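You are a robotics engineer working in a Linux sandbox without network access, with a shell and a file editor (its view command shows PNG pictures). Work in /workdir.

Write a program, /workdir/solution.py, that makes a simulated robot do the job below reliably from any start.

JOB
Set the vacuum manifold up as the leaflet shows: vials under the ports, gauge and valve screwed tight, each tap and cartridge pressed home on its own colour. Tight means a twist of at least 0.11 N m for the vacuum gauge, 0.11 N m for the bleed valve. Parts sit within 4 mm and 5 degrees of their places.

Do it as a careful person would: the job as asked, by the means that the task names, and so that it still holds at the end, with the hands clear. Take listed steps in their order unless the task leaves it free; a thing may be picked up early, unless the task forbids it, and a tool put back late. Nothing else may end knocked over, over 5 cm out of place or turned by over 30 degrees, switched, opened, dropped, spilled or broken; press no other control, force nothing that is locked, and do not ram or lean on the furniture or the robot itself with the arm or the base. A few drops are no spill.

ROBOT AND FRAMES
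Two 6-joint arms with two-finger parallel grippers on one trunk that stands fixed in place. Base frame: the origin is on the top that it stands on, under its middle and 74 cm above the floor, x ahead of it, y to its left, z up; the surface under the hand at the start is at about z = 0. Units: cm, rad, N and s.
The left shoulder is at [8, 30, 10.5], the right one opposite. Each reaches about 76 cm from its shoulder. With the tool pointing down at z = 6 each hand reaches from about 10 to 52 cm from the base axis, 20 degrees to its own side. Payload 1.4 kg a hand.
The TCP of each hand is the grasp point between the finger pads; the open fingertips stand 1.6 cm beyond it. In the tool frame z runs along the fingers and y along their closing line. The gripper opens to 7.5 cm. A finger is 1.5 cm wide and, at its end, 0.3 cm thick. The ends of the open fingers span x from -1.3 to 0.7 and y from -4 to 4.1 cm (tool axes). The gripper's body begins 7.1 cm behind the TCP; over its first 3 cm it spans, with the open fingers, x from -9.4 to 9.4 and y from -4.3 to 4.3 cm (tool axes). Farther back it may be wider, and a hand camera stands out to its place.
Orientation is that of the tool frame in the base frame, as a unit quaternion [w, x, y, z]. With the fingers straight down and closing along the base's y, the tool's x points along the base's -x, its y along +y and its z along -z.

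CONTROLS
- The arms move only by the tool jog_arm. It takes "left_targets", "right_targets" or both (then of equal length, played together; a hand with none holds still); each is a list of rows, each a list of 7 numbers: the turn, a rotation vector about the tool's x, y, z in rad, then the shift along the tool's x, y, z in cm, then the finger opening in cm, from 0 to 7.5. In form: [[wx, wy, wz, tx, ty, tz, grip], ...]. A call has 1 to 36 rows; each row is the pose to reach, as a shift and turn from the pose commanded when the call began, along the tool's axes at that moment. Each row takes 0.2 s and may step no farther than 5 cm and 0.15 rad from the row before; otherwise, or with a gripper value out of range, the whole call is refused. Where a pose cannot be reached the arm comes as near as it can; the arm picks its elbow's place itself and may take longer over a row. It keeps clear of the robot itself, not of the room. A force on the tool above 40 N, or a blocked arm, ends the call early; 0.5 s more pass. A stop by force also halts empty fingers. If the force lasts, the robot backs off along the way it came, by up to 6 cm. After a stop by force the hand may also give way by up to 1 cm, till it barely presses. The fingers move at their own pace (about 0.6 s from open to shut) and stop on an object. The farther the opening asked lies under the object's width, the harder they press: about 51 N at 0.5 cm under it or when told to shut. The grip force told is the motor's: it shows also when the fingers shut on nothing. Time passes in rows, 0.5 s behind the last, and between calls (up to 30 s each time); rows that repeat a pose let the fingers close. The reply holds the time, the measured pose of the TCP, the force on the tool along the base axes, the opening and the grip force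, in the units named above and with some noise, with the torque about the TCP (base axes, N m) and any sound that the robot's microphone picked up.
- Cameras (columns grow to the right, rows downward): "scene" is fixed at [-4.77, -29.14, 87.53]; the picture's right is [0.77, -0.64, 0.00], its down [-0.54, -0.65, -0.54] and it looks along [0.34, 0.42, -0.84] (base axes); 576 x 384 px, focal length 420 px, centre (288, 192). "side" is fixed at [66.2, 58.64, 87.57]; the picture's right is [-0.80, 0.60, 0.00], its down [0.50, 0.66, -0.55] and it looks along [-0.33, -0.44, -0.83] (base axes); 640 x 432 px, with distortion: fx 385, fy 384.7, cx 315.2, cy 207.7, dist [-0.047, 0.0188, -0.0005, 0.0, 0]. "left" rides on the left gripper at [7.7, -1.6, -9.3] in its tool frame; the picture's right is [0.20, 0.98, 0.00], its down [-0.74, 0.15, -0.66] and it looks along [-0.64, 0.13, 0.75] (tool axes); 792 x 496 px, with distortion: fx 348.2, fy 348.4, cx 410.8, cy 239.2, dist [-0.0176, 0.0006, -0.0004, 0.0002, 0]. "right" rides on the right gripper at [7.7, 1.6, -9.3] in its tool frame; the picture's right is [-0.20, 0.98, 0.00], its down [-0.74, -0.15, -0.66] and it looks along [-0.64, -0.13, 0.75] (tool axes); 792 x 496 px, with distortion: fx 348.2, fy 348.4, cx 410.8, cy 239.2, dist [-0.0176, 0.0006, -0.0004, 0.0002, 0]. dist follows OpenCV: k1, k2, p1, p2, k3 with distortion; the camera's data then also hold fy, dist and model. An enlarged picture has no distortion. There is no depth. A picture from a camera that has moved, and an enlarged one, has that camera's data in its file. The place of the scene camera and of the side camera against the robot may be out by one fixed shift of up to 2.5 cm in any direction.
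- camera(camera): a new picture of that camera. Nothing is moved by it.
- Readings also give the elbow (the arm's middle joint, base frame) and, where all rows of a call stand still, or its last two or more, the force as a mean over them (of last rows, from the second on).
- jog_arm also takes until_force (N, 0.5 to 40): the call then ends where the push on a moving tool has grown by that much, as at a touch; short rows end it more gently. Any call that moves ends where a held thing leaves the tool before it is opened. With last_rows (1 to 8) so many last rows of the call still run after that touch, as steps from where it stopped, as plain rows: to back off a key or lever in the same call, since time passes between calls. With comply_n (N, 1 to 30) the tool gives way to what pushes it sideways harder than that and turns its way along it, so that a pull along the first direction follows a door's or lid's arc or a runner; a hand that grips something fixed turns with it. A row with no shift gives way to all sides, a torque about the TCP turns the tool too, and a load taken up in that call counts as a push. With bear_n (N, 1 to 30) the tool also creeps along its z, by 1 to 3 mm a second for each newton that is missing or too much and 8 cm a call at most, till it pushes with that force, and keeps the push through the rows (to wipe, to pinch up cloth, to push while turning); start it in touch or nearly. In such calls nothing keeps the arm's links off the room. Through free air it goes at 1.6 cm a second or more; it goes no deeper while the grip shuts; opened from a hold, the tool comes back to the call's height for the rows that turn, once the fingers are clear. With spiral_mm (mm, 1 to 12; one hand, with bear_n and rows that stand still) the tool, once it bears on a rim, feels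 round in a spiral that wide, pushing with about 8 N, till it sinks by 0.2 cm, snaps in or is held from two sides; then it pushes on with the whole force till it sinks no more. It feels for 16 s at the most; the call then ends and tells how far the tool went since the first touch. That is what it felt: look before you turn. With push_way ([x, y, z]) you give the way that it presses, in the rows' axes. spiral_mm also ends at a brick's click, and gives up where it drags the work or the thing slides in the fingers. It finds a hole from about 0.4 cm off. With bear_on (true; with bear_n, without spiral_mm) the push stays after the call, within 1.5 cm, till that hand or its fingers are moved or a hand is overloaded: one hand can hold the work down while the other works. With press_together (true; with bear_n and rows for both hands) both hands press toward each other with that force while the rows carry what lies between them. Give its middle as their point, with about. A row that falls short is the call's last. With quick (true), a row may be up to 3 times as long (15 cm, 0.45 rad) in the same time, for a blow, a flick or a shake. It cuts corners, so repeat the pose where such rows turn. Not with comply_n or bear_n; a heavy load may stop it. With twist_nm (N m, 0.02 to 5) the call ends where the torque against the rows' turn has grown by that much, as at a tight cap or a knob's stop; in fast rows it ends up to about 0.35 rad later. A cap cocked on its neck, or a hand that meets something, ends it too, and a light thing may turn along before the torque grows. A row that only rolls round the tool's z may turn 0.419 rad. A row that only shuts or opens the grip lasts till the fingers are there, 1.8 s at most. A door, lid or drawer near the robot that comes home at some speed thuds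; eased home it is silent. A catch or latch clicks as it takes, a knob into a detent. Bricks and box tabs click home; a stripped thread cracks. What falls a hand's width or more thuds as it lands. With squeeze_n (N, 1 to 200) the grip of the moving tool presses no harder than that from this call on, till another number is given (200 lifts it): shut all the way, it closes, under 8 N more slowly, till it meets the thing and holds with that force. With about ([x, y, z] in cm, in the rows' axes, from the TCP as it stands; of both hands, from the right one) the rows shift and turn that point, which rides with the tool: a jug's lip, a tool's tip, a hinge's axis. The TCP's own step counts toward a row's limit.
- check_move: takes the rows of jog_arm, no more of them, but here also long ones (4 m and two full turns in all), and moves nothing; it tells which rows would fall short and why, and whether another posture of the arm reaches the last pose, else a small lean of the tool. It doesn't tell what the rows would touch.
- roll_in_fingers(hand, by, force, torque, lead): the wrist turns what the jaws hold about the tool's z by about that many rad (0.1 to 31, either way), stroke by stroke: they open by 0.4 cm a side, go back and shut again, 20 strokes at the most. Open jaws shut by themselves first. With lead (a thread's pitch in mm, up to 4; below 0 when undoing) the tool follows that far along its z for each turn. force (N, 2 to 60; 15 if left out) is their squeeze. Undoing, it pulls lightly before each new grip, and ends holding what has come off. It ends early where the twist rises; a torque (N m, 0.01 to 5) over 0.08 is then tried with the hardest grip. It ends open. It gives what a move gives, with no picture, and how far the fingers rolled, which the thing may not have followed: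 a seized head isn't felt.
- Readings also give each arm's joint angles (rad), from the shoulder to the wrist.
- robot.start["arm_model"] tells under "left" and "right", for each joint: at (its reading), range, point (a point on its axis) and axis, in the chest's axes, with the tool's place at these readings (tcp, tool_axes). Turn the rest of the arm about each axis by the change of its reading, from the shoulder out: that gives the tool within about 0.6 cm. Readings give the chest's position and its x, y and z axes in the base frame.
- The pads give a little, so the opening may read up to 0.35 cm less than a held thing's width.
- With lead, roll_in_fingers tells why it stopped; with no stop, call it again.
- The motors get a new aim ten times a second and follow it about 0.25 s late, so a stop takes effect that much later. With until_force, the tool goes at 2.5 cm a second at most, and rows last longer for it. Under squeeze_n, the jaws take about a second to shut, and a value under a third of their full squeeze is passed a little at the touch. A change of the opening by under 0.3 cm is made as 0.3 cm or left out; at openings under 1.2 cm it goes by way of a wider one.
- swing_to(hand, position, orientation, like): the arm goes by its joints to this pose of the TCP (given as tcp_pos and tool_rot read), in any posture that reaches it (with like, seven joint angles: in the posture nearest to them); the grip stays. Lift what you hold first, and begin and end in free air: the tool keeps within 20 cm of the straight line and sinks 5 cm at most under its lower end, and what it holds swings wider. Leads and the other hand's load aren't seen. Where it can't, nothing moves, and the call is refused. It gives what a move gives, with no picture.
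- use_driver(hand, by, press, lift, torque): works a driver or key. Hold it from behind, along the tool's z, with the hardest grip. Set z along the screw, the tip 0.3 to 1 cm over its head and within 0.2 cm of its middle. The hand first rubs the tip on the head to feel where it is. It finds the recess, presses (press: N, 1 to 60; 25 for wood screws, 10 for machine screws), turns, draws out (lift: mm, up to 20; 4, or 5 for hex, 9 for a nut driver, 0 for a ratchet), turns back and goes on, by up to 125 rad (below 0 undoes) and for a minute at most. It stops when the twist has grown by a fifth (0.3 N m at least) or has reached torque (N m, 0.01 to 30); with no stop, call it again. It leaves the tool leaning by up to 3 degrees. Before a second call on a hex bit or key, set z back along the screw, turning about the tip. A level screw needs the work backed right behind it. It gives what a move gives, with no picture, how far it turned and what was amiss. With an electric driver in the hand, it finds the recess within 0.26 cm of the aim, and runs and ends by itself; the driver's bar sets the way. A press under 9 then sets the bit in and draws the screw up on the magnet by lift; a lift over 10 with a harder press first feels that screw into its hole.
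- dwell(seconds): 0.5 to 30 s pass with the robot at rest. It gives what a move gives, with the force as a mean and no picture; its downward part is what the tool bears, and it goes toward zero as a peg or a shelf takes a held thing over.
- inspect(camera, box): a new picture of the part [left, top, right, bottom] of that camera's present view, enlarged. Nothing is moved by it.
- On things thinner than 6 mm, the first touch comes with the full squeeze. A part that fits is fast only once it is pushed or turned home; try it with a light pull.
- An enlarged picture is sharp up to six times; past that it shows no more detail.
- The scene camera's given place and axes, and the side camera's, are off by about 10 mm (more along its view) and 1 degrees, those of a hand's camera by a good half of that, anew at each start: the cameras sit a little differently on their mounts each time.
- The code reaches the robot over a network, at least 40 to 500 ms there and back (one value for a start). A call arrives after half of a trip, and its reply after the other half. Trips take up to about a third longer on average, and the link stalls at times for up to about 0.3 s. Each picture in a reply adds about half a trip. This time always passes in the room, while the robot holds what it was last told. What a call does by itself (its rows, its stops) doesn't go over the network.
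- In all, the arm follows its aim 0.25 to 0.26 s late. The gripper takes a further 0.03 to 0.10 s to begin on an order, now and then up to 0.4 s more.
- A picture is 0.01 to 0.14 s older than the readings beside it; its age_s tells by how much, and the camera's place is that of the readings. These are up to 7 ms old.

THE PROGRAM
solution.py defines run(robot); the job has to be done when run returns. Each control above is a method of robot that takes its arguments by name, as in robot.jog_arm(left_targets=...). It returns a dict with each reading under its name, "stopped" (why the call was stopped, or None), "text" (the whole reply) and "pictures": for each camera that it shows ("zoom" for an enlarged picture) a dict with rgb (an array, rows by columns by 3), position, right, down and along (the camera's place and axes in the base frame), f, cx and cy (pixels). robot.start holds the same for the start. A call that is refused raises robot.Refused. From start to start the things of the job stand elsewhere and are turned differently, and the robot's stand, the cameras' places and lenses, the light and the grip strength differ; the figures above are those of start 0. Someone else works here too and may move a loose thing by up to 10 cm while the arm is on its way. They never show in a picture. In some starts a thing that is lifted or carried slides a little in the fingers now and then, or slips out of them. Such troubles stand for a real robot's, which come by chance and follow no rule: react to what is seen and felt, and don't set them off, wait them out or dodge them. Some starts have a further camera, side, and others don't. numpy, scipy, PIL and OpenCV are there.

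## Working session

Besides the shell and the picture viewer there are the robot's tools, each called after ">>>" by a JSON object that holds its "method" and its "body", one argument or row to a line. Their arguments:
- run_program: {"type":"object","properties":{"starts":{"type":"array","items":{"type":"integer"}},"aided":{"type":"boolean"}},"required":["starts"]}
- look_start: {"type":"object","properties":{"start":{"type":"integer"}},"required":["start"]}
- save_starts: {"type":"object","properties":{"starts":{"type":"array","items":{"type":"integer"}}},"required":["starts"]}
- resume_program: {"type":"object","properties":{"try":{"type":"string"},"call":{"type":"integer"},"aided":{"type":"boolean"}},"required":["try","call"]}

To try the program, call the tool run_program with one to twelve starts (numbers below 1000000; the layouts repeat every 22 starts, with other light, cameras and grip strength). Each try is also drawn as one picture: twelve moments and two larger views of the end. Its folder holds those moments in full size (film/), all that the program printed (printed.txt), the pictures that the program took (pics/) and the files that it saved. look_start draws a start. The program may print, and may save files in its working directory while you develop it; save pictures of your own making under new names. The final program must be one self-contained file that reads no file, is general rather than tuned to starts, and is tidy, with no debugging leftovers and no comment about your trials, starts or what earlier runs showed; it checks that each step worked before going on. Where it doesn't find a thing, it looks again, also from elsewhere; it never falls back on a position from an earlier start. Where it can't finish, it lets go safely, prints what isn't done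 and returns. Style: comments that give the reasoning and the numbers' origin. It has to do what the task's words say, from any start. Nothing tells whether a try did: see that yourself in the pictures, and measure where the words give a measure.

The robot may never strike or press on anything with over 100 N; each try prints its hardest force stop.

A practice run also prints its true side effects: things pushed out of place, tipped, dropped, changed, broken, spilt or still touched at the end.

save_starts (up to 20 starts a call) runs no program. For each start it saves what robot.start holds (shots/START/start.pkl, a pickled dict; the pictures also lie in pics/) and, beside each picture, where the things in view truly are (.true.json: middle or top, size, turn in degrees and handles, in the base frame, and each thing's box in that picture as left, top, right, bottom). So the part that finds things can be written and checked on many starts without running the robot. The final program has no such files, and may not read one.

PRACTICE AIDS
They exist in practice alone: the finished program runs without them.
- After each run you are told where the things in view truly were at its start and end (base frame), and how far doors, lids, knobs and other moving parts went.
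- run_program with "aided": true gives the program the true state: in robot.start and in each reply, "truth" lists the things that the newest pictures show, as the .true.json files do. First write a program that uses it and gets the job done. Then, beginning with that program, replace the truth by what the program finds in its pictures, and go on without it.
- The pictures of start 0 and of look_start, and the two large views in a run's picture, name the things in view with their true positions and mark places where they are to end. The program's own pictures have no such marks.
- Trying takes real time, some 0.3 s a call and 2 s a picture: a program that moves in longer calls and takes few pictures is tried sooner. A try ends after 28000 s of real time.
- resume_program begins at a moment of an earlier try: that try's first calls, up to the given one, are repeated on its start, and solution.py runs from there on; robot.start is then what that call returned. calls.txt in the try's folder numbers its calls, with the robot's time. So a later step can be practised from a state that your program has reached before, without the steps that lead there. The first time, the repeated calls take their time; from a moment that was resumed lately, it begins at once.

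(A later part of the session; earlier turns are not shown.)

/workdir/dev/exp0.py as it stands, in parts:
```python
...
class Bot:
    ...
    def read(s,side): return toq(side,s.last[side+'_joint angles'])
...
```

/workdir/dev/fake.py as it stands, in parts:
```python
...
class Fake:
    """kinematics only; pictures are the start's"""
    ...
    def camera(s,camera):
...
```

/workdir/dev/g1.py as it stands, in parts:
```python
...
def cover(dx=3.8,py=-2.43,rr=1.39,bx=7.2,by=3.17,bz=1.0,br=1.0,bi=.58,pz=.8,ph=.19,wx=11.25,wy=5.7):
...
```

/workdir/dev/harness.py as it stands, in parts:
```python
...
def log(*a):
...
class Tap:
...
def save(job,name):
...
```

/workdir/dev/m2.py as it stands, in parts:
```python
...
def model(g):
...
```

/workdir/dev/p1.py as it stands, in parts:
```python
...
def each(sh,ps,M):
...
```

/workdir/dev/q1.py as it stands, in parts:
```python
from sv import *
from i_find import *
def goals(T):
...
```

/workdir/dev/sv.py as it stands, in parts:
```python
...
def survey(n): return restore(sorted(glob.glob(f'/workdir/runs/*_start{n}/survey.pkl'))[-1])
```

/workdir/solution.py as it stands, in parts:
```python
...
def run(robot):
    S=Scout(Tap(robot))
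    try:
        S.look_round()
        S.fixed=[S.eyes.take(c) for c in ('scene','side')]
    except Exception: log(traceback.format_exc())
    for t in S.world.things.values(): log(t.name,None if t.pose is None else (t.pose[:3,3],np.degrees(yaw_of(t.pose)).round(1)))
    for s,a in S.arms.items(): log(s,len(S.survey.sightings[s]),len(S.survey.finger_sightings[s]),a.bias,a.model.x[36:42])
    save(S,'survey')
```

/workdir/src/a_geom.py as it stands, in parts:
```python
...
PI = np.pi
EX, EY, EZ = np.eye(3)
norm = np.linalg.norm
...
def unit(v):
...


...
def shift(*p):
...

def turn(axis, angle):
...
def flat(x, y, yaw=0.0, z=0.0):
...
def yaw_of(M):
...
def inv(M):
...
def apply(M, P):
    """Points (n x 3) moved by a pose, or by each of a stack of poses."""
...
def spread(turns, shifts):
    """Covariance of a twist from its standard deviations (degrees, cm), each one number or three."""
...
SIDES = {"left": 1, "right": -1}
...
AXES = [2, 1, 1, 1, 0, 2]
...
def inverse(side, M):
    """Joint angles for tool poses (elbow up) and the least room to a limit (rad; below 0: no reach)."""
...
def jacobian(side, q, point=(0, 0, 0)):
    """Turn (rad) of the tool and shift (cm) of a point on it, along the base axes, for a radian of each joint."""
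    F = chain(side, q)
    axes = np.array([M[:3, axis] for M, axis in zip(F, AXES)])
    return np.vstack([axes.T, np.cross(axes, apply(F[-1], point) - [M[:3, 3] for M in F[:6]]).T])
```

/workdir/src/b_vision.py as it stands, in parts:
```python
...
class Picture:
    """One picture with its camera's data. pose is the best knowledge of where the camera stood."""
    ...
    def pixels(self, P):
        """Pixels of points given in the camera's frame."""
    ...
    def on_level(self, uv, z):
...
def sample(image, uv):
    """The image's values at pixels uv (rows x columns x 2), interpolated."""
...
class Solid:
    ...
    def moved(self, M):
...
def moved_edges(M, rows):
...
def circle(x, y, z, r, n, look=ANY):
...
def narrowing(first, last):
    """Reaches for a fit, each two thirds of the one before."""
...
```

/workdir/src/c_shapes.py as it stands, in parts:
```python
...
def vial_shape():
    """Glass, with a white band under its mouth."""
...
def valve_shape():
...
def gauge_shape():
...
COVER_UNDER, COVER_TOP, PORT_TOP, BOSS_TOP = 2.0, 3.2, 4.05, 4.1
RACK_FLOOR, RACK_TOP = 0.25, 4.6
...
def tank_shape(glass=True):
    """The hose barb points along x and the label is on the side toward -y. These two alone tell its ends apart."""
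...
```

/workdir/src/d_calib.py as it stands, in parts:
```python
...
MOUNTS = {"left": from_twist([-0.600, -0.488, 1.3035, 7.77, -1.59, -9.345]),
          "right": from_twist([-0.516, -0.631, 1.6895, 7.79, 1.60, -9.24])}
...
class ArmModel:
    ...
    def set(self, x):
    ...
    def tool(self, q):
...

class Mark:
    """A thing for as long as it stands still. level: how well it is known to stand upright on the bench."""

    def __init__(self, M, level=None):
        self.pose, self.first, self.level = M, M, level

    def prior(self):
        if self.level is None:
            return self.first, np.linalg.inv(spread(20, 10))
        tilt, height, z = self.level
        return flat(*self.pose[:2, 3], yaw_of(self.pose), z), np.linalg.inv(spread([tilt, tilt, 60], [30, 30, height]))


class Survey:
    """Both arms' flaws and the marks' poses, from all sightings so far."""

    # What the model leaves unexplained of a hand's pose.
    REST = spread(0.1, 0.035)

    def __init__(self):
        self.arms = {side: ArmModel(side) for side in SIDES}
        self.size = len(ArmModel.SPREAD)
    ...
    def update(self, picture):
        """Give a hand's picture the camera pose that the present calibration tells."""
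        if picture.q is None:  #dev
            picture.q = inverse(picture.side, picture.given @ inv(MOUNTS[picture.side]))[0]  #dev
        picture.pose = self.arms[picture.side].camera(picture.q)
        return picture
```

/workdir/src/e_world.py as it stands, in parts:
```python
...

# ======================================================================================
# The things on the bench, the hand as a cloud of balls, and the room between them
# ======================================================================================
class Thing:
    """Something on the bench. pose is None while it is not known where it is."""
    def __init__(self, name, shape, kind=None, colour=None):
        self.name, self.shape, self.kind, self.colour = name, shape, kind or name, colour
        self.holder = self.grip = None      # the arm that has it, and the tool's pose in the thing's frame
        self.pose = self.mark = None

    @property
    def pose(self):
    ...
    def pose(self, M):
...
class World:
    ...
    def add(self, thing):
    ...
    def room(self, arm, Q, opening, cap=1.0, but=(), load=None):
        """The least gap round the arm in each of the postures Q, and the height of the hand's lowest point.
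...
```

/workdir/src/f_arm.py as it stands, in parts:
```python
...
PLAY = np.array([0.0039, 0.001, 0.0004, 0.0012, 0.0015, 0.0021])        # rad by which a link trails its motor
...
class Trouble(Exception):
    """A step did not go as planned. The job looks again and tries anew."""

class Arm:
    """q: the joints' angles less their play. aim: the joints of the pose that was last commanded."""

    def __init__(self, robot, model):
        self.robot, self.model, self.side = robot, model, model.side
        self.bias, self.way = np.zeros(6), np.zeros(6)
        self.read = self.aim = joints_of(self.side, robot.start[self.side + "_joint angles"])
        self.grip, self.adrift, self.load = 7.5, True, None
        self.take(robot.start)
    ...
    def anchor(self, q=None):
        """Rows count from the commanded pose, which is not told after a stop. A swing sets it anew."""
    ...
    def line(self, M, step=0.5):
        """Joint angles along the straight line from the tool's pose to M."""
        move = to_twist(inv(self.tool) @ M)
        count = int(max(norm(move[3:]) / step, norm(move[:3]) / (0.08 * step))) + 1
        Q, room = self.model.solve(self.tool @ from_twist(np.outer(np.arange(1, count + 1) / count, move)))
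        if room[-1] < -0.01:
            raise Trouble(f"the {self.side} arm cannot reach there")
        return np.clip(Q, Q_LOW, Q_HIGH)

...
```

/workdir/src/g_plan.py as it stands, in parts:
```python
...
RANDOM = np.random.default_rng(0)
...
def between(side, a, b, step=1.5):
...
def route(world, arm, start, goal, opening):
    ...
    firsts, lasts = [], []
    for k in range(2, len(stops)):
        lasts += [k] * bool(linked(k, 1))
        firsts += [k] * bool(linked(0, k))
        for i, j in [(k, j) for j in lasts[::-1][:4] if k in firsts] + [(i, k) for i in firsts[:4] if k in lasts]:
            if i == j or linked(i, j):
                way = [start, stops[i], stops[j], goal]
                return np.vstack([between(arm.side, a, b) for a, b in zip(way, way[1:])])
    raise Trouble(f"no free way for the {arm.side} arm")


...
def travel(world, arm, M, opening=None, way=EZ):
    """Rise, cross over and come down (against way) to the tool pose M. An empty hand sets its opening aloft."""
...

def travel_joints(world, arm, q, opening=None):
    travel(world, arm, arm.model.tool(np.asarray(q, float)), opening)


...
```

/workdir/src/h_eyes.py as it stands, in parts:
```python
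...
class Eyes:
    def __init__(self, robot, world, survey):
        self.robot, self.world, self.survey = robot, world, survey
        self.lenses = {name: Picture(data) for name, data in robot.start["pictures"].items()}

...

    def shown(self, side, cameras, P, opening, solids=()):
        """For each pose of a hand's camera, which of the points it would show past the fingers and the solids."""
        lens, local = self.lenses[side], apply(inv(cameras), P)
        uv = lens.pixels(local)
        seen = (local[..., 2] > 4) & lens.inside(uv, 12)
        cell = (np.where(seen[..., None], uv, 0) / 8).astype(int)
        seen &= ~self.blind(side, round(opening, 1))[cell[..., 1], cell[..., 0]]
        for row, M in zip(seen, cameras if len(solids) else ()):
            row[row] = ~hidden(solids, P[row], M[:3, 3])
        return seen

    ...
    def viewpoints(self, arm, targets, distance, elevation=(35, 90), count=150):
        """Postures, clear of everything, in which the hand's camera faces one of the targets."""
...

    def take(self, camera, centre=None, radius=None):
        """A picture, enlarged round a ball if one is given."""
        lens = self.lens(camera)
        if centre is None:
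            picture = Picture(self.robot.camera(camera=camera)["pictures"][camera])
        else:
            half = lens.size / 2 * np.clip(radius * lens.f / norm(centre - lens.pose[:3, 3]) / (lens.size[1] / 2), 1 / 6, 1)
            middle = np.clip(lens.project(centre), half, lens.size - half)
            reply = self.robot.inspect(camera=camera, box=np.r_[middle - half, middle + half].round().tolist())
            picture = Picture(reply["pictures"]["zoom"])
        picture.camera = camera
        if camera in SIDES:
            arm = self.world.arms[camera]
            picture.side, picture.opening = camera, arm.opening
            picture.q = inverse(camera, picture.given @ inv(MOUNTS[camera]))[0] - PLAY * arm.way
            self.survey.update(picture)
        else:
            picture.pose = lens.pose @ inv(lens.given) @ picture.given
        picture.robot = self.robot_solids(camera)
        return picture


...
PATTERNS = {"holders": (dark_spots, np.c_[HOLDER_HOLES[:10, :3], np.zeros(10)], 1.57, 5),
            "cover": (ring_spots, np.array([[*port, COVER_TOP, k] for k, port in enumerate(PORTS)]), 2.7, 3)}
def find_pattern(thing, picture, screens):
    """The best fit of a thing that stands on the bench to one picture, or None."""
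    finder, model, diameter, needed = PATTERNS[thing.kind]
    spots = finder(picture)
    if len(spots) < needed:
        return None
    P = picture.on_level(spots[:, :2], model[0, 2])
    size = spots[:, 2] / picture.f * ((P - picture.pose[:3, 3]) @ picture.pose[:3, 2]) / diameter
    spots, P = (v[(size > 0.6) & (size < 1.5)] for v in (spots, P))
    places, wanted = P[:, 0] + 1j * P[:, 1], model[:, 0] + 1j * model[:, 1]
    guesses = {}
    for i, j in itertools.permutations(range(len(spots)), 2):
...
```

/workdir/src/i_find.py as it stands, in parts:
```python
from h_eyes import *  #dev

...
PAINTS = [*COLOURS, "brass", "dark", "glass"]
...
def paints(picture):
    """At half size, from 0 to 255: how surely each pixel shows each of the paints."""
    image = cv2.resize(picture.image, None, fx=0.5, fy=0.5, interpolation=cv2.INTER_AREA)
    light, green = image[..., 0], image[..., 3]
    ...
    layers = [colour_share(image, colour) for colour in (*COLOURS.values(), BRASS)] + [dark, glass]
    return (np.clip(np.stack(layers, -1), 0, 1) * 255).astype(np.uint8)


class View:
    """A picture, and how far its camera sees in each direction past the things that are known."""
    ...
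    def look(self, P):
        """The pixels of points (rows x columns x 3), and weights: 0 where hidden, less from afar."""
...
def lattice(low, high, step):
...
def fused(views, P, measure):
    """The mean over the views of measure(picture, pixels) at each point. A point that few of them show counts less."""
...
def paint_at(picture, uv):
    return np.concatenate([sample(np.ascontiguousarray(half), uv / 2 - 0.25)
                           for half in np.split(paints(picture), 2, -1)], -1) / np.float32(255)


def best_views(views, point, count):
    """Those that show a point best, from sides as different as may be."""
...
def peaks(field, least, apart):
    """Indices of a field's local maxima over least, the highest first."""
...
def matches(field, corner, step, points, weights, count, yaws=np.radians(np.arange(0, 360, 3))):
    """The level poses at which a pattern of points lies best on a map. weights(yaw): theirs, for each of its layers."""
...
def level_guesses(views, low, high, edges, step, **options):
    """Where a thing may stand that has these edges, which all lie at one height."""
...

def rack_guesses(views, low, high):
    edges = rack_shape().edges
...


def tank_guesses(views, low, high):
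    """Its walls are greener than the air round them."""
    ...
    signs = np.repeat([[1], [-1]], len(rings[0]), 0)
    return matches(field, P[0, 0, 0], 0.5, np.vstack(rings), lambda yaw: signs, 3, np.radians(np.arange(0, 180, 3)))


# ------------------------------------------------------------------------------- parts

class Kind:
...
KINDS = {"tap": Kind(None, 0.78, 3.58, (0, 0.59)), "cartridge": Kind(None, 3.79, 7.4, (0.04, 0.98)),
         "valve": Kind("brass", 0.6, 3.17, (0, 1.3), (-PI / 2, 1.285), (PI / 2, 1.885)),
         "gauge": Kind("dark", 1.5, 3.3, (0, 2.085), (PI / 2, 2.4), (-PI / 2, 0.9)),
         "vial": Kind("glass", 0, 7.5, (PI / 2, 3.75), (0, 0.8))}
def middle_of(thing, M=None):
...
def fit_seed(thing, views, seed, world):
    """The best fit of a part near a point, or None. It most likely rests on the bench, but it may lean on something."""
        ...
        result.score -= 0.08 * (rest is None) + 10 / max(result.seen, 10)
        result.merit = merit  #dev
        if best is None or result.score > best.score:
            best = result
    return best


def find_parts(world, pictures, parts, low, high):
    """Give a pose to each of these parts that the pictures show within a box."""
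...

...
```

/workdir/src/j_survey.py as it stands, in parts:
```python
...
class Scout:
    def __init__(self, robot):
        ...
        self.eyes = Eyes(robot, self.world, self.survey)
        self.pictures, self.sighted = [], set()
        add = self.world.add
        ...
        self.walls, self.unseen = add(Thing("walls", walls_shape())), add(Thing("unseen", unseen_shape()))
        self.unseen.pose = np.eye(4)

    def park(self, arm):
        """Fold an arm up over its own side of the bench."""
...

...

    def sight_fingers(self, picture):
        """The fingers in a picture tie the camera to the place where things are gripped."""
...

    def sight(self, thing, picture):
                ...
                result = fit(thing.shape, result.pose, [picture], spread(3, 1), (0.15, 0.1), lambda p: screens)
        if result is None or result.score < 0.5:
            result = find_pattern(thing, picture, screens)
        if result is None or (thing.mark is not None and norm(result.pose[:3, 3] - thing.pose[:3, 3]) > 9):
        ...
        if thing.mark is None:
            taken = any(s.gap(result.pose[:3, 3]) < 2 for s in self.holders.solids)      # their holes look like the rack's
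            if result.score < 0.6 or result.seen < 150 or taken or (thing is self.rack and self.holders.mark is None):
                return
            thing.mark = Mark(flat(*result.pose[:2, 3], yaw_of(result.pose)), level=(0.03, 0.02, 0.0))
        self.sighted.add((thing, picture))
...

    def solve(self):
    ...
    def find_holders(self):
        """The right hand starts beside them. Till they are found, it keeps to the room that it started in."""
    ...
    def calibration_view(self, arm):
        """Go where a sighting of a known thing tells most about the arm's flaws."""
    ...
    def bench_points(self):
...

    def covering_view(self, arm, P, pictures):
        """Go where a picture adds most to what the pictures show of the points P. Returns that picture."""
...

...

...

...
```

```bash
cd /workdir; python - <<'E'
s=open('src/a_geom.py').read()
a=s.index("    axes = np.array([M[:3, axis] for M")
s=s[:a]+'''    axes = np.stack([M[..., :3, axis] for M, axis in zip(F, AXES)], -1)
    levers = np.stack([apply(F[-1], point) - M[..., :3, 3] for M in F[:6]], -1)
    return np.concatenate([axes, np.cross(axes, levers, axis=-2)], -2)
'''
open('src/a_geom.py','w').write(s)

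s=open('src/h_eyes.py').read()
a=s.index("    def take(self, camera"); b=s.index("# ======================================================================================\n# Finding the big")
s=s[:a]+'''    def take(self, arm, centre=None, radius=None):
        """A picture from a hand, enlarged round a ball if one is given."""
        lens, eye = self.lenses[arm.side], arm.model.camera(arm.q)
        if centre is None:
            picture = Picture(self.robot.camera(camera=arm.side)["pictures"][arm.side])
        else:
            local = apply(inv(eye), centre)
            half = lens.size / 2 * np.clip(radius * lens.f / max(local[2], 1) / (lens.size[1] / 2), 1 / 6, 1)
            middle = np.clip(lens.pixels(local), half, lens.size - half)
            reply = self.robot.inspect(camera=arm.side, box=np.r_[middle - half, middle + half].round().tolist())
            picture = Picture(reply["pictures"]["zoom"], self.balance.get(arm.side))
        self.balance[arm.side] = picture.balance        # an enlarged picture may show too little bench to tell
        picture.side, picture.opening = arm.side, arm.opening
        picture.q = inverse(arm.side, picture.given @ inv(MOUNTS[arm.side]))[0] - PLAY * arm.way
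        picture.robot = [s for each in self.world.arms.values() for s in each.solids() if s.gap(eye[:3, 3]) > 0.5]
        return self.survey.update(picture)


'''+s[b:]
a=s.index("        self.lenses = {name"); b=s.index("    def shown(")
s=s[:a]+'''        self.lenses = {side: Picture(robot.start["pictures"][side]) for side in SIDES}
        self.balance = {}

'''+s[b:]
s=s.replace('''    P = picture.on_level(spots[:, :2], model[0, 2])''','''    P = picture.on_level(spots[:, :2], model[0, 2])''')
open('src/h_eyes.py','w').write(s)

s=open('src/i_find.py').read()
s=s.replace('''    """At half size, from 0 to 255: how surely each pixel shows each of the paints."""
    image = cv2.resize(picture.image, None, fx=0.5, fy=0.5, interpolation=cv2.INTER_AREA)''','''    """At half size, from 0 to 255: how surely each pixel shows each of the paints (in two sets of four)."""
    image = cv2.resize(picture.image, None, fx=0.5, fy=0.5, interpolation=cv2.INTER_AREA)''')
s=s.replace("    return (np.clip(np.stack(layers, -1), 0, 1) * 255).astype(np.uint8)","    return [(np.clip(cv2.merge(layers[k:k + 4]), 0, 1) * 255).astype(np.uint8) for k in (0, 4)]")
s=s.replace('''    return np.concatenate([sample(np.ascontiguousarray(half), uv / 2 - 0.25)
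                           for half in np.split(paints(picture), 2, -1)], -1) / np.float32(255)''','''    return np.concatenate([sample(four, uv / 2 - 0.25) for four in paints(picture)], -1) / np.float32(255)''')
a=s.index("def rack_guesses"); b=s.index("def tank_guesses")
s=s[:a]+'''def plate_guesses(thing, views, low, high, foot):
    """The rack or the cover, by the edges of its top plate. foot: the height that it stands at."""
    edges = thing.shape.edges
    edges = moved_edges(shift(0, 0, foot), edges[edges[:, 2] == (RACK_TOP if thing.kind == "rack" else COVER_TOP)])
    return [shift(0, 0, foot) @ M for M in level_guesses(views, low, high, edges, 0.35)]


'''+s[b:]
s=s.replace('''# ------------------------------------------------------------------------------- parts
''','''def fit_big(thing, guesses, views, world):
    """The best fit of a thing that stands level, from several guesses."""
    results, screens = [], lambda picture: world.screens(picture, [thing])
    for M in guesses:
        pictures = [v.picture for v in best_views(views, M[:3, 3] + 4 * EZ, 10)]
        result = fit(thing.shape, M, pictures, spread([0.05, 0.05, 3], [1, 1, 0.02]),
                     narrowing(2 if thing.kind == "leaflet" else 1, 0.15), screens)
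        if thing.kind == "tank":
            result.score = (result.score + fit(tank_shape(False), result.pose, pictures, spread(0.01, 0.01), [0.15], screens).score) / 2
        result.score -= 20 / max(result.seen, 20)
        results.append(result)
    return max(results, key=lambda r: r.score, default=Fit(None, None, 0, 0))


# ------------------------------------------------------------------------------- parts
''')
s=s.replace("    return matches(field, P[0, 0, 0], 0.5, np.vstack(rings), lambda yaw: signs, 3, np.radians(np.arange(0, 180, 3)))",
"    found = matches(field, P[0, 0, 0], 0.5, np.vstack(rings), lambda yaw: signs, 2, np.radians(np.arange(0, 180, 3)))\n    return [M @ turn(EZ, yaw) for M in found for yaw in (0, PI)]")
a=s.index("def find_parts(")
s=s[:a]+'''SURE = 0.56      # a true fit finds 50 to 80 % of the edges, and one of a wrong part seldom over 45 %


def find_parts(world, views, parts, low, high):
    """Give a pose to each of these parts that the views show within a box. Returns the places that need a closer look."""
    P = lattice(low, high, 0.7)
    clouds = fused(views, P, paint_at)
    known = [t for t in world.things.values() if t.holder is None and t.kind != "unseen"]

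    def is_free(point, room):
        # The leaflet and the cover have the parts' colours printed on them.
        return all(s.gap(point) > (max(room, 1.2) if t.kind in ("leaflet", "cover") and 2 < point[2] < 11 else room)
                   for t in known for s in t.solids) and all(s.gap(point) > room for s in world.fixed)

    candidates, hints = [], {}
    for kind, paint in sorted({(t.kind, t.colour or KINDS[t.kind].paint) for t in parts}):
        alike = [t for t in parts if t.kind == kind and t.colour in (None, paint)]
        blur = {"vial": [0.6, 0.6, 2], "gauge": 1.5}.get(kind, 0.6)
        field = ndimage.gaussian_filter(clouds[..., PAINTS.index(paint)], blur)
        seeds = [P[tuple(k)] for k in peaks(field, 0.14, 2 + (kind == "vial"))]
        if kind == "gauge":     # from above, little of it is dark: its dial's rim shows it better
            dials = level_guesses(views, low, high, circle(0, 0, 3.3, 1.87, 40), 0.25, yaws=[0])
            seeds = [M[:3, 3] + 2.4 * EZ for M in dials] + seeds
        seeds = [seed for seed in seeds if is_free(seed, 0.8 if kind == "gauge" else 0)
                 or kind == "vial" and is_free(seed * [1, 1, 0] + 5 * EZ, 0.5)]
        good, hints[alike[0]] = [], seeds[:1 + len(alike)]
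        for seed in seeds[:(6 if kind == "gauge" else 3) + 2 * len(alike)]:
            if len(good) < len(alike) and all(norm((seed - done)[:2]) > 1.5 for done in good):
                result = fit_seed(alike[0], views, seed, world)
                if result is not None and is_free(middle_of(alike[0], result.pose), 0.3):
                    candidates.append((result, alike))
                    middle = middle_of(alike[0], result.pose)
                    good += [middle] * bool(result.score > 0.62 and all(norm(middle - done) > 1 for done in good))
    for result, alike in sorted(candidates, key=lambda c: -c[0].score):
        free = [t for t in alike if t.pose is None]
        if free and result.score > 0.38 and is_free(middle_of(free[0], result.pose), 0.3):
            free[0].pose, free[0].score = result.pose, result.score
            known.append(free[0])
    return ([middle_of(t) for t in parts if t.pose is not None and t.score < SURE] +
            [seed for t, seeds in hints.items() for seed in seeds if is_free(seed, 0.5)
             and any(u.pose is None and (u.kind, u.colour) == (t.kind, t.colour) for u in parts)])
'''
s=s.replace("        result.merit = merit  #dev\n","")
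open('src/i_find.py','w').write(s)

s=open('src/e_world.py').read()
s=s.replace("        self.pose = self.mark = None\n","        self.pose = self.mark = None\n        self.score = 0.0                    # the share of its edges that showed when it was found\n")
open('src/e_world.py','w').write(s)

s=open('src/j_survey.py').read()
s=s.replace("from h_eyes import","from i_find import")
s=s.replace("        self.unseen.pose = np.eye(4)\n",'''        self.unseen.pose, self.tank = np.eye(4), add(Thing("tank", tank_shape()))
        self.vials = [add(Thing(f"vial {k + 1}", vial_shape(), "vial")) for k in range(5)]
        self.fittings = [add(Thing("gauge", gauge_shape())), add(Thing("valve", valve_shape()))]
        self.taps, self.cartridges = ([add(Thing(f"{name} {kind}", shape(colour), kind, name)) for name, colour in COLOURS.items()]
                                      for kind, shape in (("tap", tap_shape), ("cartridge", cartridge_shape)))
        self.parts = self.vials + self.fittings + self.taps + self.cartridges
''')
a=s.index("    def park("); b=s.index("    def sight_fingers")
s=s[:a]+'''    def other(self, arm):
        return self.arms["left" if arm.side == "right" else "right"]

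    def nearest(self, point):
        return self.arms["left" if point[1] > 0 else "right"]

    def park(self, arm):
        """Fold an arm up over its own side of the bench. The right one has the wall beside it."""
        outward = 0.9 if arm.side == "left" else -0.6 if self.walls.pose[1, 3] < -27 else 0
        q = np.array([outward, -0.55, 1.45, 1.2, 0, 0])
        if np.abs(arm.q - q).max() > 0.1:
            travel(self.world, arm, arm.model.tool(q))

    def reach(self, arm, M, opening=None):
        """Travel to a tool pose. The other arm makes way if it has to."""
        other, Q = self.other(arm), between(arm.side, arm.q, arm.model.solve(M)[0], 5)
        if other.load is None and self.world.room(arm, Q[-1:], arm.grip, 4, self.world.things.values())[0].min() < 4:
            self.park(other)
        try:
            travel(self.world, arm, M, opening)
        except NoWay:
            if other.load is not None:
                raise
            self.park(other)
            travel(self.world, arm, M, opening)

    def go(self, arm, q, opening=7.5):
        """Take an arm to a posture for a picture. False if there is no way."""
        try:
            travel(self.world, arm, arm.model.tool(q), opening)
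        except NoWay:
            return False
        return True

    def snap(self, arm):
        picture = self.eyes.take(arm)
        self.pictures.append(picture)
        if self.calibrating:
            if len(self.survey.finger_sightings[arm.side]) < 5:
                self.sight_fingers(picture)
            for thing in (self.holders, self.cover, self.rack):
                self.sight(thing, picture)
            self.solve()
        return picture

'''+s[b:]
s=s.replace("self.pictures, self.sighted = [], set()","self.pictures, self.sighted, self.calibrating = [], set(), True")
s=s.replace("        if result is None or result.score < 0.5:\n            result = find_pattern(thing, picture, screens)","        if result is None or result.score < 0.5:\n            result = find_pattern(thing, picture, screens) if thing.kind in PATTERNS else None")
s=s.replace('''            taken = any(s.gap(result.pose[:3, 3]) < 2 for s in self.holders.solids)      # their holes look like the rack's
            if result.score < 0.6 or result.seen < 150 or taken or (thing is self.rack and self.holders.mark is None):
''','''            if result.score < 0.6 or result.seen < 150:
''')
s=s.replace("Mark(flat(*result.pose[:2, 3], yaw_of(result.pose)), level=(0.03, 0.02, 0.0))","Mark(result.pose)")
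a=s.index("    def covering_view")
s=s[:a]+'''    def covering_view(self, arm, P, distance=(24, 45), elevation=(45, 90), but=()):
        """Take the picture that adds most to what the pictures so far show of the points P."""
        solids = [s for t in self.world.things.values() if t.kind not in ("unseen", "vial", "walls") and t not in but
                  for s in t.solids]

        def sights(side, cameras):
            rays = cameras[:, None, :3, 3] - P
            sharp = np.minimum(1.35 * distance[0] / norm(rays, axis=2), 1) ** 2 * np.minimum(unit(rays)[..., 2] / 0.6, 1)
            return self.eyes.shown(side, cameras, P, 7.5, solids) * sharp, unit(rays)

        had = [sights(p.side, p.pose[None]) for p in self.pictures]
        lack = np.exp(-1.2 * sum((w[0] for w, _ in had), np.zeros(len(P))))
        Q = self.eyes.viewpoints(arm, RANDOM.choice(P, 60, p=lack / lack.sum()), distance, elevation, 70)
        if not len(Q):
            return
        worth, rays = sights(arm.side, arm.model.camera(Q))
        for w, known in had:        # a second look from the same side tells little
            worth = worth * (1 - 0.7 * w * ((rays * known).sum(2) > 0.93))
        worth = worth @ lack
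        for k in np.argsort(-worth / (1 + 0.05 * np.abs(Q - arm.q).max(1)))[:4]:
            if self.go(arm, Q[k]):
                self.snap(arm)
                return

    def look_at(self, P, count, **options):
        arm = self.nearest(P.mean(0))
        if norm(self.other(arm).tool[:2, 3] - P.mean(0)[:2]) < 35:
            self.park(self.other(arm))
        for _ in range(count):
            self.covering_view(arm, P, **options)

    def views(self, but=()):
        return [View(p, self.world.screens(p, but)) for p in self.pictures]

    def find_big(self, thing, low, high, foot=0.0):
        thing.pose = None
        views = self.views()
        if thing is self.leaflet:       # it stands behind the holders
            guesses = [self.holders.pose @ flat(x, y, yaw) for x in (15.5, 19) for y in (22, 25, 28) for yaw in (-0.05, 0.05)]
        else:
            guesses = tank_guesses(views, low, high) if thing is self.tank else plate_guesses(thing, views, low, high, foot)
        result = fit_big(thing, guesses, views, self.world)
        log("big", thing.name, round(result.score, 2), result.seen, result.pose[:2, 3], round(np.degrees(yaw_of(result.pose))))  #dev
        if result.score > 0.3:
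            thing.pose, thing.score = result.pose, result.score

    def search(self, things, P, rounds=6):
        """Find these things near the points P in the pictures so far, and take more pictures till they are sure."""
        low, high = np.r_[P.min(0)[:2] - 5, 0.6], np.r_[P.max(0)[:2] + 5, P[:, 2].max() + 6.3]
        big, parts = ([t for t in things if (t.kind in KINDS) == small] for small in (False, True))
        for thing in things:
            thing.pose = None
        for thing in big:
            for k in range(rounds):
                self.find_big(thing, low - 8, high + 8)
                if thing.pose is not None and (k or thing.score > 0.6):
                    break
                if thing.pose is None:
                    for side in SIDES:
                        self.look_over(P, side, 2)
                else:       # once it is roughly known, picture all its corners at once
                    corners = apply(thing.pose, np.vstack([apply(s.M, lattice(-s.half, s.half, 2 * s.half.min()).reshape(-1, 3))
                                                           for s in thing.shape.solids[:4 - 3 * (thing is self.leaflet)]]))
                    self.look_at(corners[::len(corners) // 60 + 1], 2, distance=(30, 45), elevation=(30, 70), but=[thing])
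            if self.calibrating and thing in (self.rack, self.cover) and thing.pose is not None:
                thing.mark = Mark(thing.pose)
                for picture in self.pictures:
                    self.sight(thing, picture)
                self.solve()
        if self.tank.pose is not None and self.leaflet.pose is not None:
            self.unseen.pose = None
        for k in range(rounds):
            unsure = [t for t in parts if t.pose is None or (t.score < SURE and k < 2)]
            if not unsure:
                break
            for thing in unsure:
                thing.pose = None
            hints = find_parts(self.world, self.views(), unsure, low, high)
            log("parts", [(t.name, None if t.pose is None else round(float(t.score), 2)) for t in unsure if t.score < SURE or t.pose is None], len(hints))  #dev
            missing = any(t.pose is None for t in parts)
            if k == rounds - 1 or (k and not missing):
                break
            hints.sort(key=lambda point: point[1])
            while hints:        # one picture serves all places near each other
                near = [point for point in hints if norm(point - hints[0]) < 16]
                hints = [point for point in hints if norm(point - hints[0]) >= 16]
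                self.look_at(np.vstack([point + [[0, 0, 0.8], [0.7, 0, 0.3], [-0.7, 0, 0.3]] for point in near]), 2,
                             distance=(19, 28), but=[t for t in parts if t.score < SURE])
            for side in SIDES if missing and k else ():
                self.look_over(P, side, 2)

    def look_over(self, P, side, count):
        own = P[P[:, 1] * SIDES[side] > -3]
        if len(own):
            self.look_at(own, count)

    def look_round(self):
        self.find_holders()
        P = self.bench_points()
        for side in ("right", "left"):
            arm = self.arms[side]
            for _ in range(4):
                self.calibration_view(arm)
            self.look_over(P, side, 2 + (P[:, 1] * SIDES[side] > -3).sum() // 150)
            for _ in range(5):
                self.calibration_view(arm)
            if side == "right":
                self.park(arm)
        for picture in self.pictures:
            for thing in (self.holders, self.cover):
                self.sight(thing, picture)
        self.solve()
        self.search([self.leaflet, self.tank, self.rack] + [self.cover] * (self.cover.pose is None) + self.parts, P)
        self.calibrating = False
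'''
s=s.replace("from i_find import *  #dev","from i_find import *  #dev\nfrom harness import log  #dev")
open('src/j_survey.py','w').write(s)

s=open('src/d_calib.py').read()
a=s.index("class Mark:"); b=s.index("class Survey:")
s=s[:a]+'''class Mark:
    """A thing that stands still and level on the bench."""

    def __init__(self, M):
        self.pose = flat(*M[:2, 3], yaw_of(M))

    def prior(self):
        return flat(*self.pose[:2, 3], yaw_of(self.pose)), np.linalg.inv(spread([0.03, 0.03, 60], [30, 30, 0.02]))


'''+s[b:]
s=s.replace('''        if picture.q is None:  #dev
            picture.q = inverse(picture.side, picture.given @ inv(MOUNTS[picture.side]))[0]  #dev
''','')
open('src/d_calib.py','w').write(s)

s=open('src/f_arm.py').read()
s=s.replace('''class Arm:''','''class NoWay(Trouble):
    """A move that cannot be made. Nothing has moved."""


class Arm:''')
s=s.replace('raise Trouble(f"the {self.side} arm cannot reach there")','raise NoWay(f"the {self.side} arm cannot reach there")')
open('src/f_arm.py','w').write(s)
s=open('src/g_plan.py').read()
s=s.replace('raise Trouble(f"no free way','raise NoWay(f"no free way')
a=s.index("def travel_joints"); b=s.index("# ======================================================================================\n# Grips")
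s=s[:a]+s[b:]
open('src/g_plan.py','w').write(s)
s=open('solution.py').read()
s=s.replace("        S.fixed=[S.eyes.take(c) for c in ('scene','side')]\n","")
a=s.index("    for t in S.world.things.values()")
s=s[:a]+"    log('missing',[t.name for t in S.world.things.values() if t.pose is None])\n    save(S,'survey')\n"
open('solution.py','w').write(s)
E
cd dev; cat > r1.py <<'E'
# offline test of search(): stored pictures + a fake robot for further looks
from fake import *
from sv import *
for n in map(int,sys.argv[1:]):
    old=survey(n); F=Fake(n); S=Scout(Tap(F)); S.survey=S.eyes.survey=old.survey; S.pictures=old.pictures; S.sighted=set()
    for s,a in S.arms.items(): a.model=old.survey.arms[s]; a.anchor(old.arms[s].q)
    for k in('holders','cover'): getattr(S,k).mark=getattr(old,k).mark
    S.solve(); S.snap=lambda arm:log('snap',arm.side,arm.tool[:3,3])
    S.search([S.leaflet,S.tank,S.rack]+S.parts,S.bench_points(),3); log([t.name for t in S.parts if t.pose is None])
E
python r1.py 0 8
```

```text
[2 t0 c3 p0] big leaflet 0.49 530 [58.45 17.58] -1
[3 t6 c3 p0] snap left [48.84 24.19 41.05]
[4 t8 c3 p0] snap left [41.85 11.85 35.61]
[4 t8 c5 p0] big leaflet 0.49 530 [58.45 17.58] -1
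[4 t8 c8 p0] big tank 0.39 1080 [22.9  19.33] 102
[5 t13 c8 p0] snap left [17.56 16.72 20.44]
[5 t13 c10 p0] big tank 0.39 1080 [22.9  19.33] 102
[5 t13 c14 p0] big rack 0.59 1814 [55.58 50.63] 161
[6 t16 c14 p0] snap left [34.69 38.95 22.94]
[7 t22 c14 p0] snap left [43.29 59.79 23.87]
[7 t22 c17 p0] big rack 0.59 1814 [55.58 50.63] 161Traceback (most recent call last):
  File "/workdir/dev/r1.py", line 9, in <module>
    S.search([S.leaflet,S.tank,S.rack]+S.parts,S.bench_points(),3); log([t.name for t in S.parts if t.pose is None])
    ~~~~~~~~^^^^^^^^^^^^^^^^^^^^^^^^^^^^^^^^^^^^^^^^^^^^^^^^^^^^^^
  File "/workdir/src/j_survey.py", line 245, in search
    hints = find_parts(self.world, self.views(), unsure, low, high)
  File "/workdir/src/i_find.py", line 242, in find_parts
    clouds = fused(views, P, paint_at)
  File "/workdir/src/i_find.py", line 55, in fused
    total, weights = total + measure(view.picture, uv) * weight[..., None], weights + weight[..., None]
                             ~~~~~~~^^^^^^^^^^^^^^^^^^
  File "/workdir/src/i_find.py", line 60, in paint_at
    return np.concatenate([sample(four, uv / 2 - 0.25) for four in paints(picture)], -1) / np.float32(255)
                                                                   ~~~~~~^^^^^^^^^
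  File "/workdir/src/i_find.py", line 26, in paints
    return [(np.clip(cv2.merge(layers[k:k + 4]), 0, 1) * 255).astype(np.uint8) for k in (0, 4)]
                     ~~~~~~~~~^^^^^^^^^^^^^^^^^
cv2.error: OpenCV(4.12.0) /io/opencv/modules/core/src/merge.dispatch.cpp:130: error: (-215:Assertion failed) mv[i].size == mv[0].size && mv[i].depth() == depth in function 'merge'
```

```bash
cd /workdir; ls -la src dev; wc -l src/*.py
```

```text
dev:
total 6448
drwxr-xr-x 3 agent agent    4096 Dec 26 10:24 .
drwxr-xr-x 9 agent agent    4096 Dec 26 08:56 ..
-rw-r--r-- 1 agent agent  502959 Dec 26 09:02 S1.pkl
-rw-r--r-- 1 agent agent  668521 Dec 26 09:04 S2.pkl
-rw-r--r-- 1 agent agent  788785 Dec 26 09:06 S3.pkl
-rw-r--r-- 1 agent agent 1085209 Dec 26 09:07 S4.pkl
-rw-r--r-- 1 agent agent 2140673 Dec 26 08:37 V.pkl
-rw-r--r-- 1 agent agent 1198736 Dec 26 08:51 V2.pkl
drwxr-xr-x 2 agent agent    4096 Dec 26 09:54 __pycache__
-rw-r--r-- 1 agent agent    3674 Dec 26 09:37 dv.py
-rw-r--r-- 1 agent agent     972 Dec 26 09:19 e1.py
-rw-r--r-- 1 agent agent    4031 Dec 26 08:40 exp0.py
-rw-r--r-- 1 agent agent    2169 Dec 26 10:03 f1.py
-rw-r--r-- 1 agent agent    1750 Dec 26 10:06 f2.py
-rw-r--r-- 1 agent agent    2113 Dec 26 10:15 f3.py
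-rw-r--r-- 1 agent agent    2117 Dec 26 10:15 f3b.py
-rw-r--r-- 1 agent agent    1553 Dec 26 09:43 fake.py
-rw-r--r-- 1 agent agent    1481 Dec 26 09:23 g1.py
-rw-r--r-- 1 agent agent    3537 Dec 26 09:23 g2.py
-rw-r--r-- 1 agent agent    1649 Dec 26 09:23 g3.py
-rw-r--r-- 1 agent agent    1362 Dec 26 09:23 g4.py
-rw-r--r-- 1 agent agent    4772 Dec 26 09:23 g5.py
-rw-r--r-- 1 agent agent    1258 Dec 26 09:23 g6.py
-rw-r--r-- 1 agent agent    2110 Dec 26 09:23 g7.py
-rw-r--r-- 1 agent agent     547 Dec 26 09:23 g8.py
-rw-r--r-- 1 agent agent     529 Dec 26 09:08 h1.py
-rw-r--r-- 1 agent agent    1546 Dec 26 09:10 h2.py
-rw-r--r-- 1 agent agent    2228 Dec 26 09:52 harness.py
-rw-r--r-- 1 agent agent     897 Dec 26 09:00 k1.py
-rw-r--r-- 1 agent agent    2608 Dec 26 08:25 kin0.py
-rw-r--r-- 1 agent agent     534 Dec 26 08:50 ld.py
-rw-r--r-- 1 agent agent     388 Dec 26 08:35 m1.py
-rw-r--r-- 1 agent agent    5166 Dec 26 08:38 m2.py
-rw-r--r-- 1 agent agent     552 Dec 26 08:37 m3.py
-rw-r--r-- 1 agent agent    3383 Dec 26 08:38 m4.py
-rw-r--r-- 1 agent agent    2049 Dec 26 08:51 m5.py
-rw-r--r-- 1 agent agent     876 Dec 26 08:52 m6.py
-rw-r--r-- 1 agent agent    1155 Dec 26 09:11 o1.py
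-rw-r--r-- 1 agent agent    2006 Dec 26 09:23 p1.py
-rw-r--r-- 1 agent agent    2393 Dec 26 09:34 p10.py
-rw-r--r-- 1 agent agent     282 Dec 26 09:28 p2.py
-rw-r--r-- 1 agent agent     824 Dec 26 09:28 p3.py
-rw-r--r-- 1 agent agent    1282 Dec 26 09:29 p4.py
-rw-r--r-- 1 agent agent     550 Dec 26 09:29 p5.py
-rw-r--r-- 1 agent agent     318 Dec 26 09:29 p6.py
-rw-r--r-- 1 agent agent    1206 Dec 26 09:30 p7.py
-rw-r--r-- 1 agent agent    1117 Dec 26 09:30 p8.py
-rw-r--r-- 1 agent agent     720 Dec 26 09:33 p9.py
-rw-r--r-- 1 agent agent    1532 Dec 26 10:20 q1.py
-rw-r--r-- 1 agent agent     608 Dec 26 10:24 r1.py
-rw-r--r-- 1 agent agent    1369 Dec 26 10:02 sv.py
-rw-r--r-- 1 agent agent     315 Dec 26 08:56 t1.py
-rw-r--r-- 1 agent agent    1246 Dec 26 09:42 t2.py
-rw-r--r-- 1 agent agent    1408 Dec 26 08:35 vis0.py

src:
total 128
drwxr-xr-x 3 agent agent  4096 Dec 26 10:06 .
drwxr-xr-x 9 agent agent  4096 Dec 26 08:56 ..
drwxr-xr-x 2 agent agent  4096 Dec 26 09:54 __pycache__
-rw-r--r-- 1 agent agent  6901 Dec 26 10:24 a_geom.py
-rw-r--r-- 1 agent agent 15507 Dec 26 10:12 b_vision.py
-rw-r--r-- 1 agent agent 10466 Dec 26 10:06 c_shapes.py
-rw-r--r-- 1 agent agent  7535 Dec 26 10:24 d_calib.py
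-rw-r--r-- 1 agent agent  7524 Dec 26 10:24 e_world.py
-rw-r--r-- 1 agent agent  7900 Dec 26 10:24 f_arm.py
-rw-r--r-- 1 agent agent 10411 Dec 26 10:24 g_plan.py
-rw-r--r-- 1 agent agent  8222 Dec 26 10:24 h_eyes.py
-rw-r--r-- 1 agent agent 15549 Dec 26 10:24 i_find.py
-rw-r--r-- 1 agent agent 15020 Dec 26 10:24 j_survey.py
   189 src/a_geom.py
   333 src/b_vision.py
   202 src/c_shapes.py
   165 src/d_calib.py
   153 src/e_world.py
   146 src/f_arm.py
   190 src/g_plan.py
   144 src/h_eyes.py
   276 src/i_find.py
   281 src/j_survey.py
  2079 total
```

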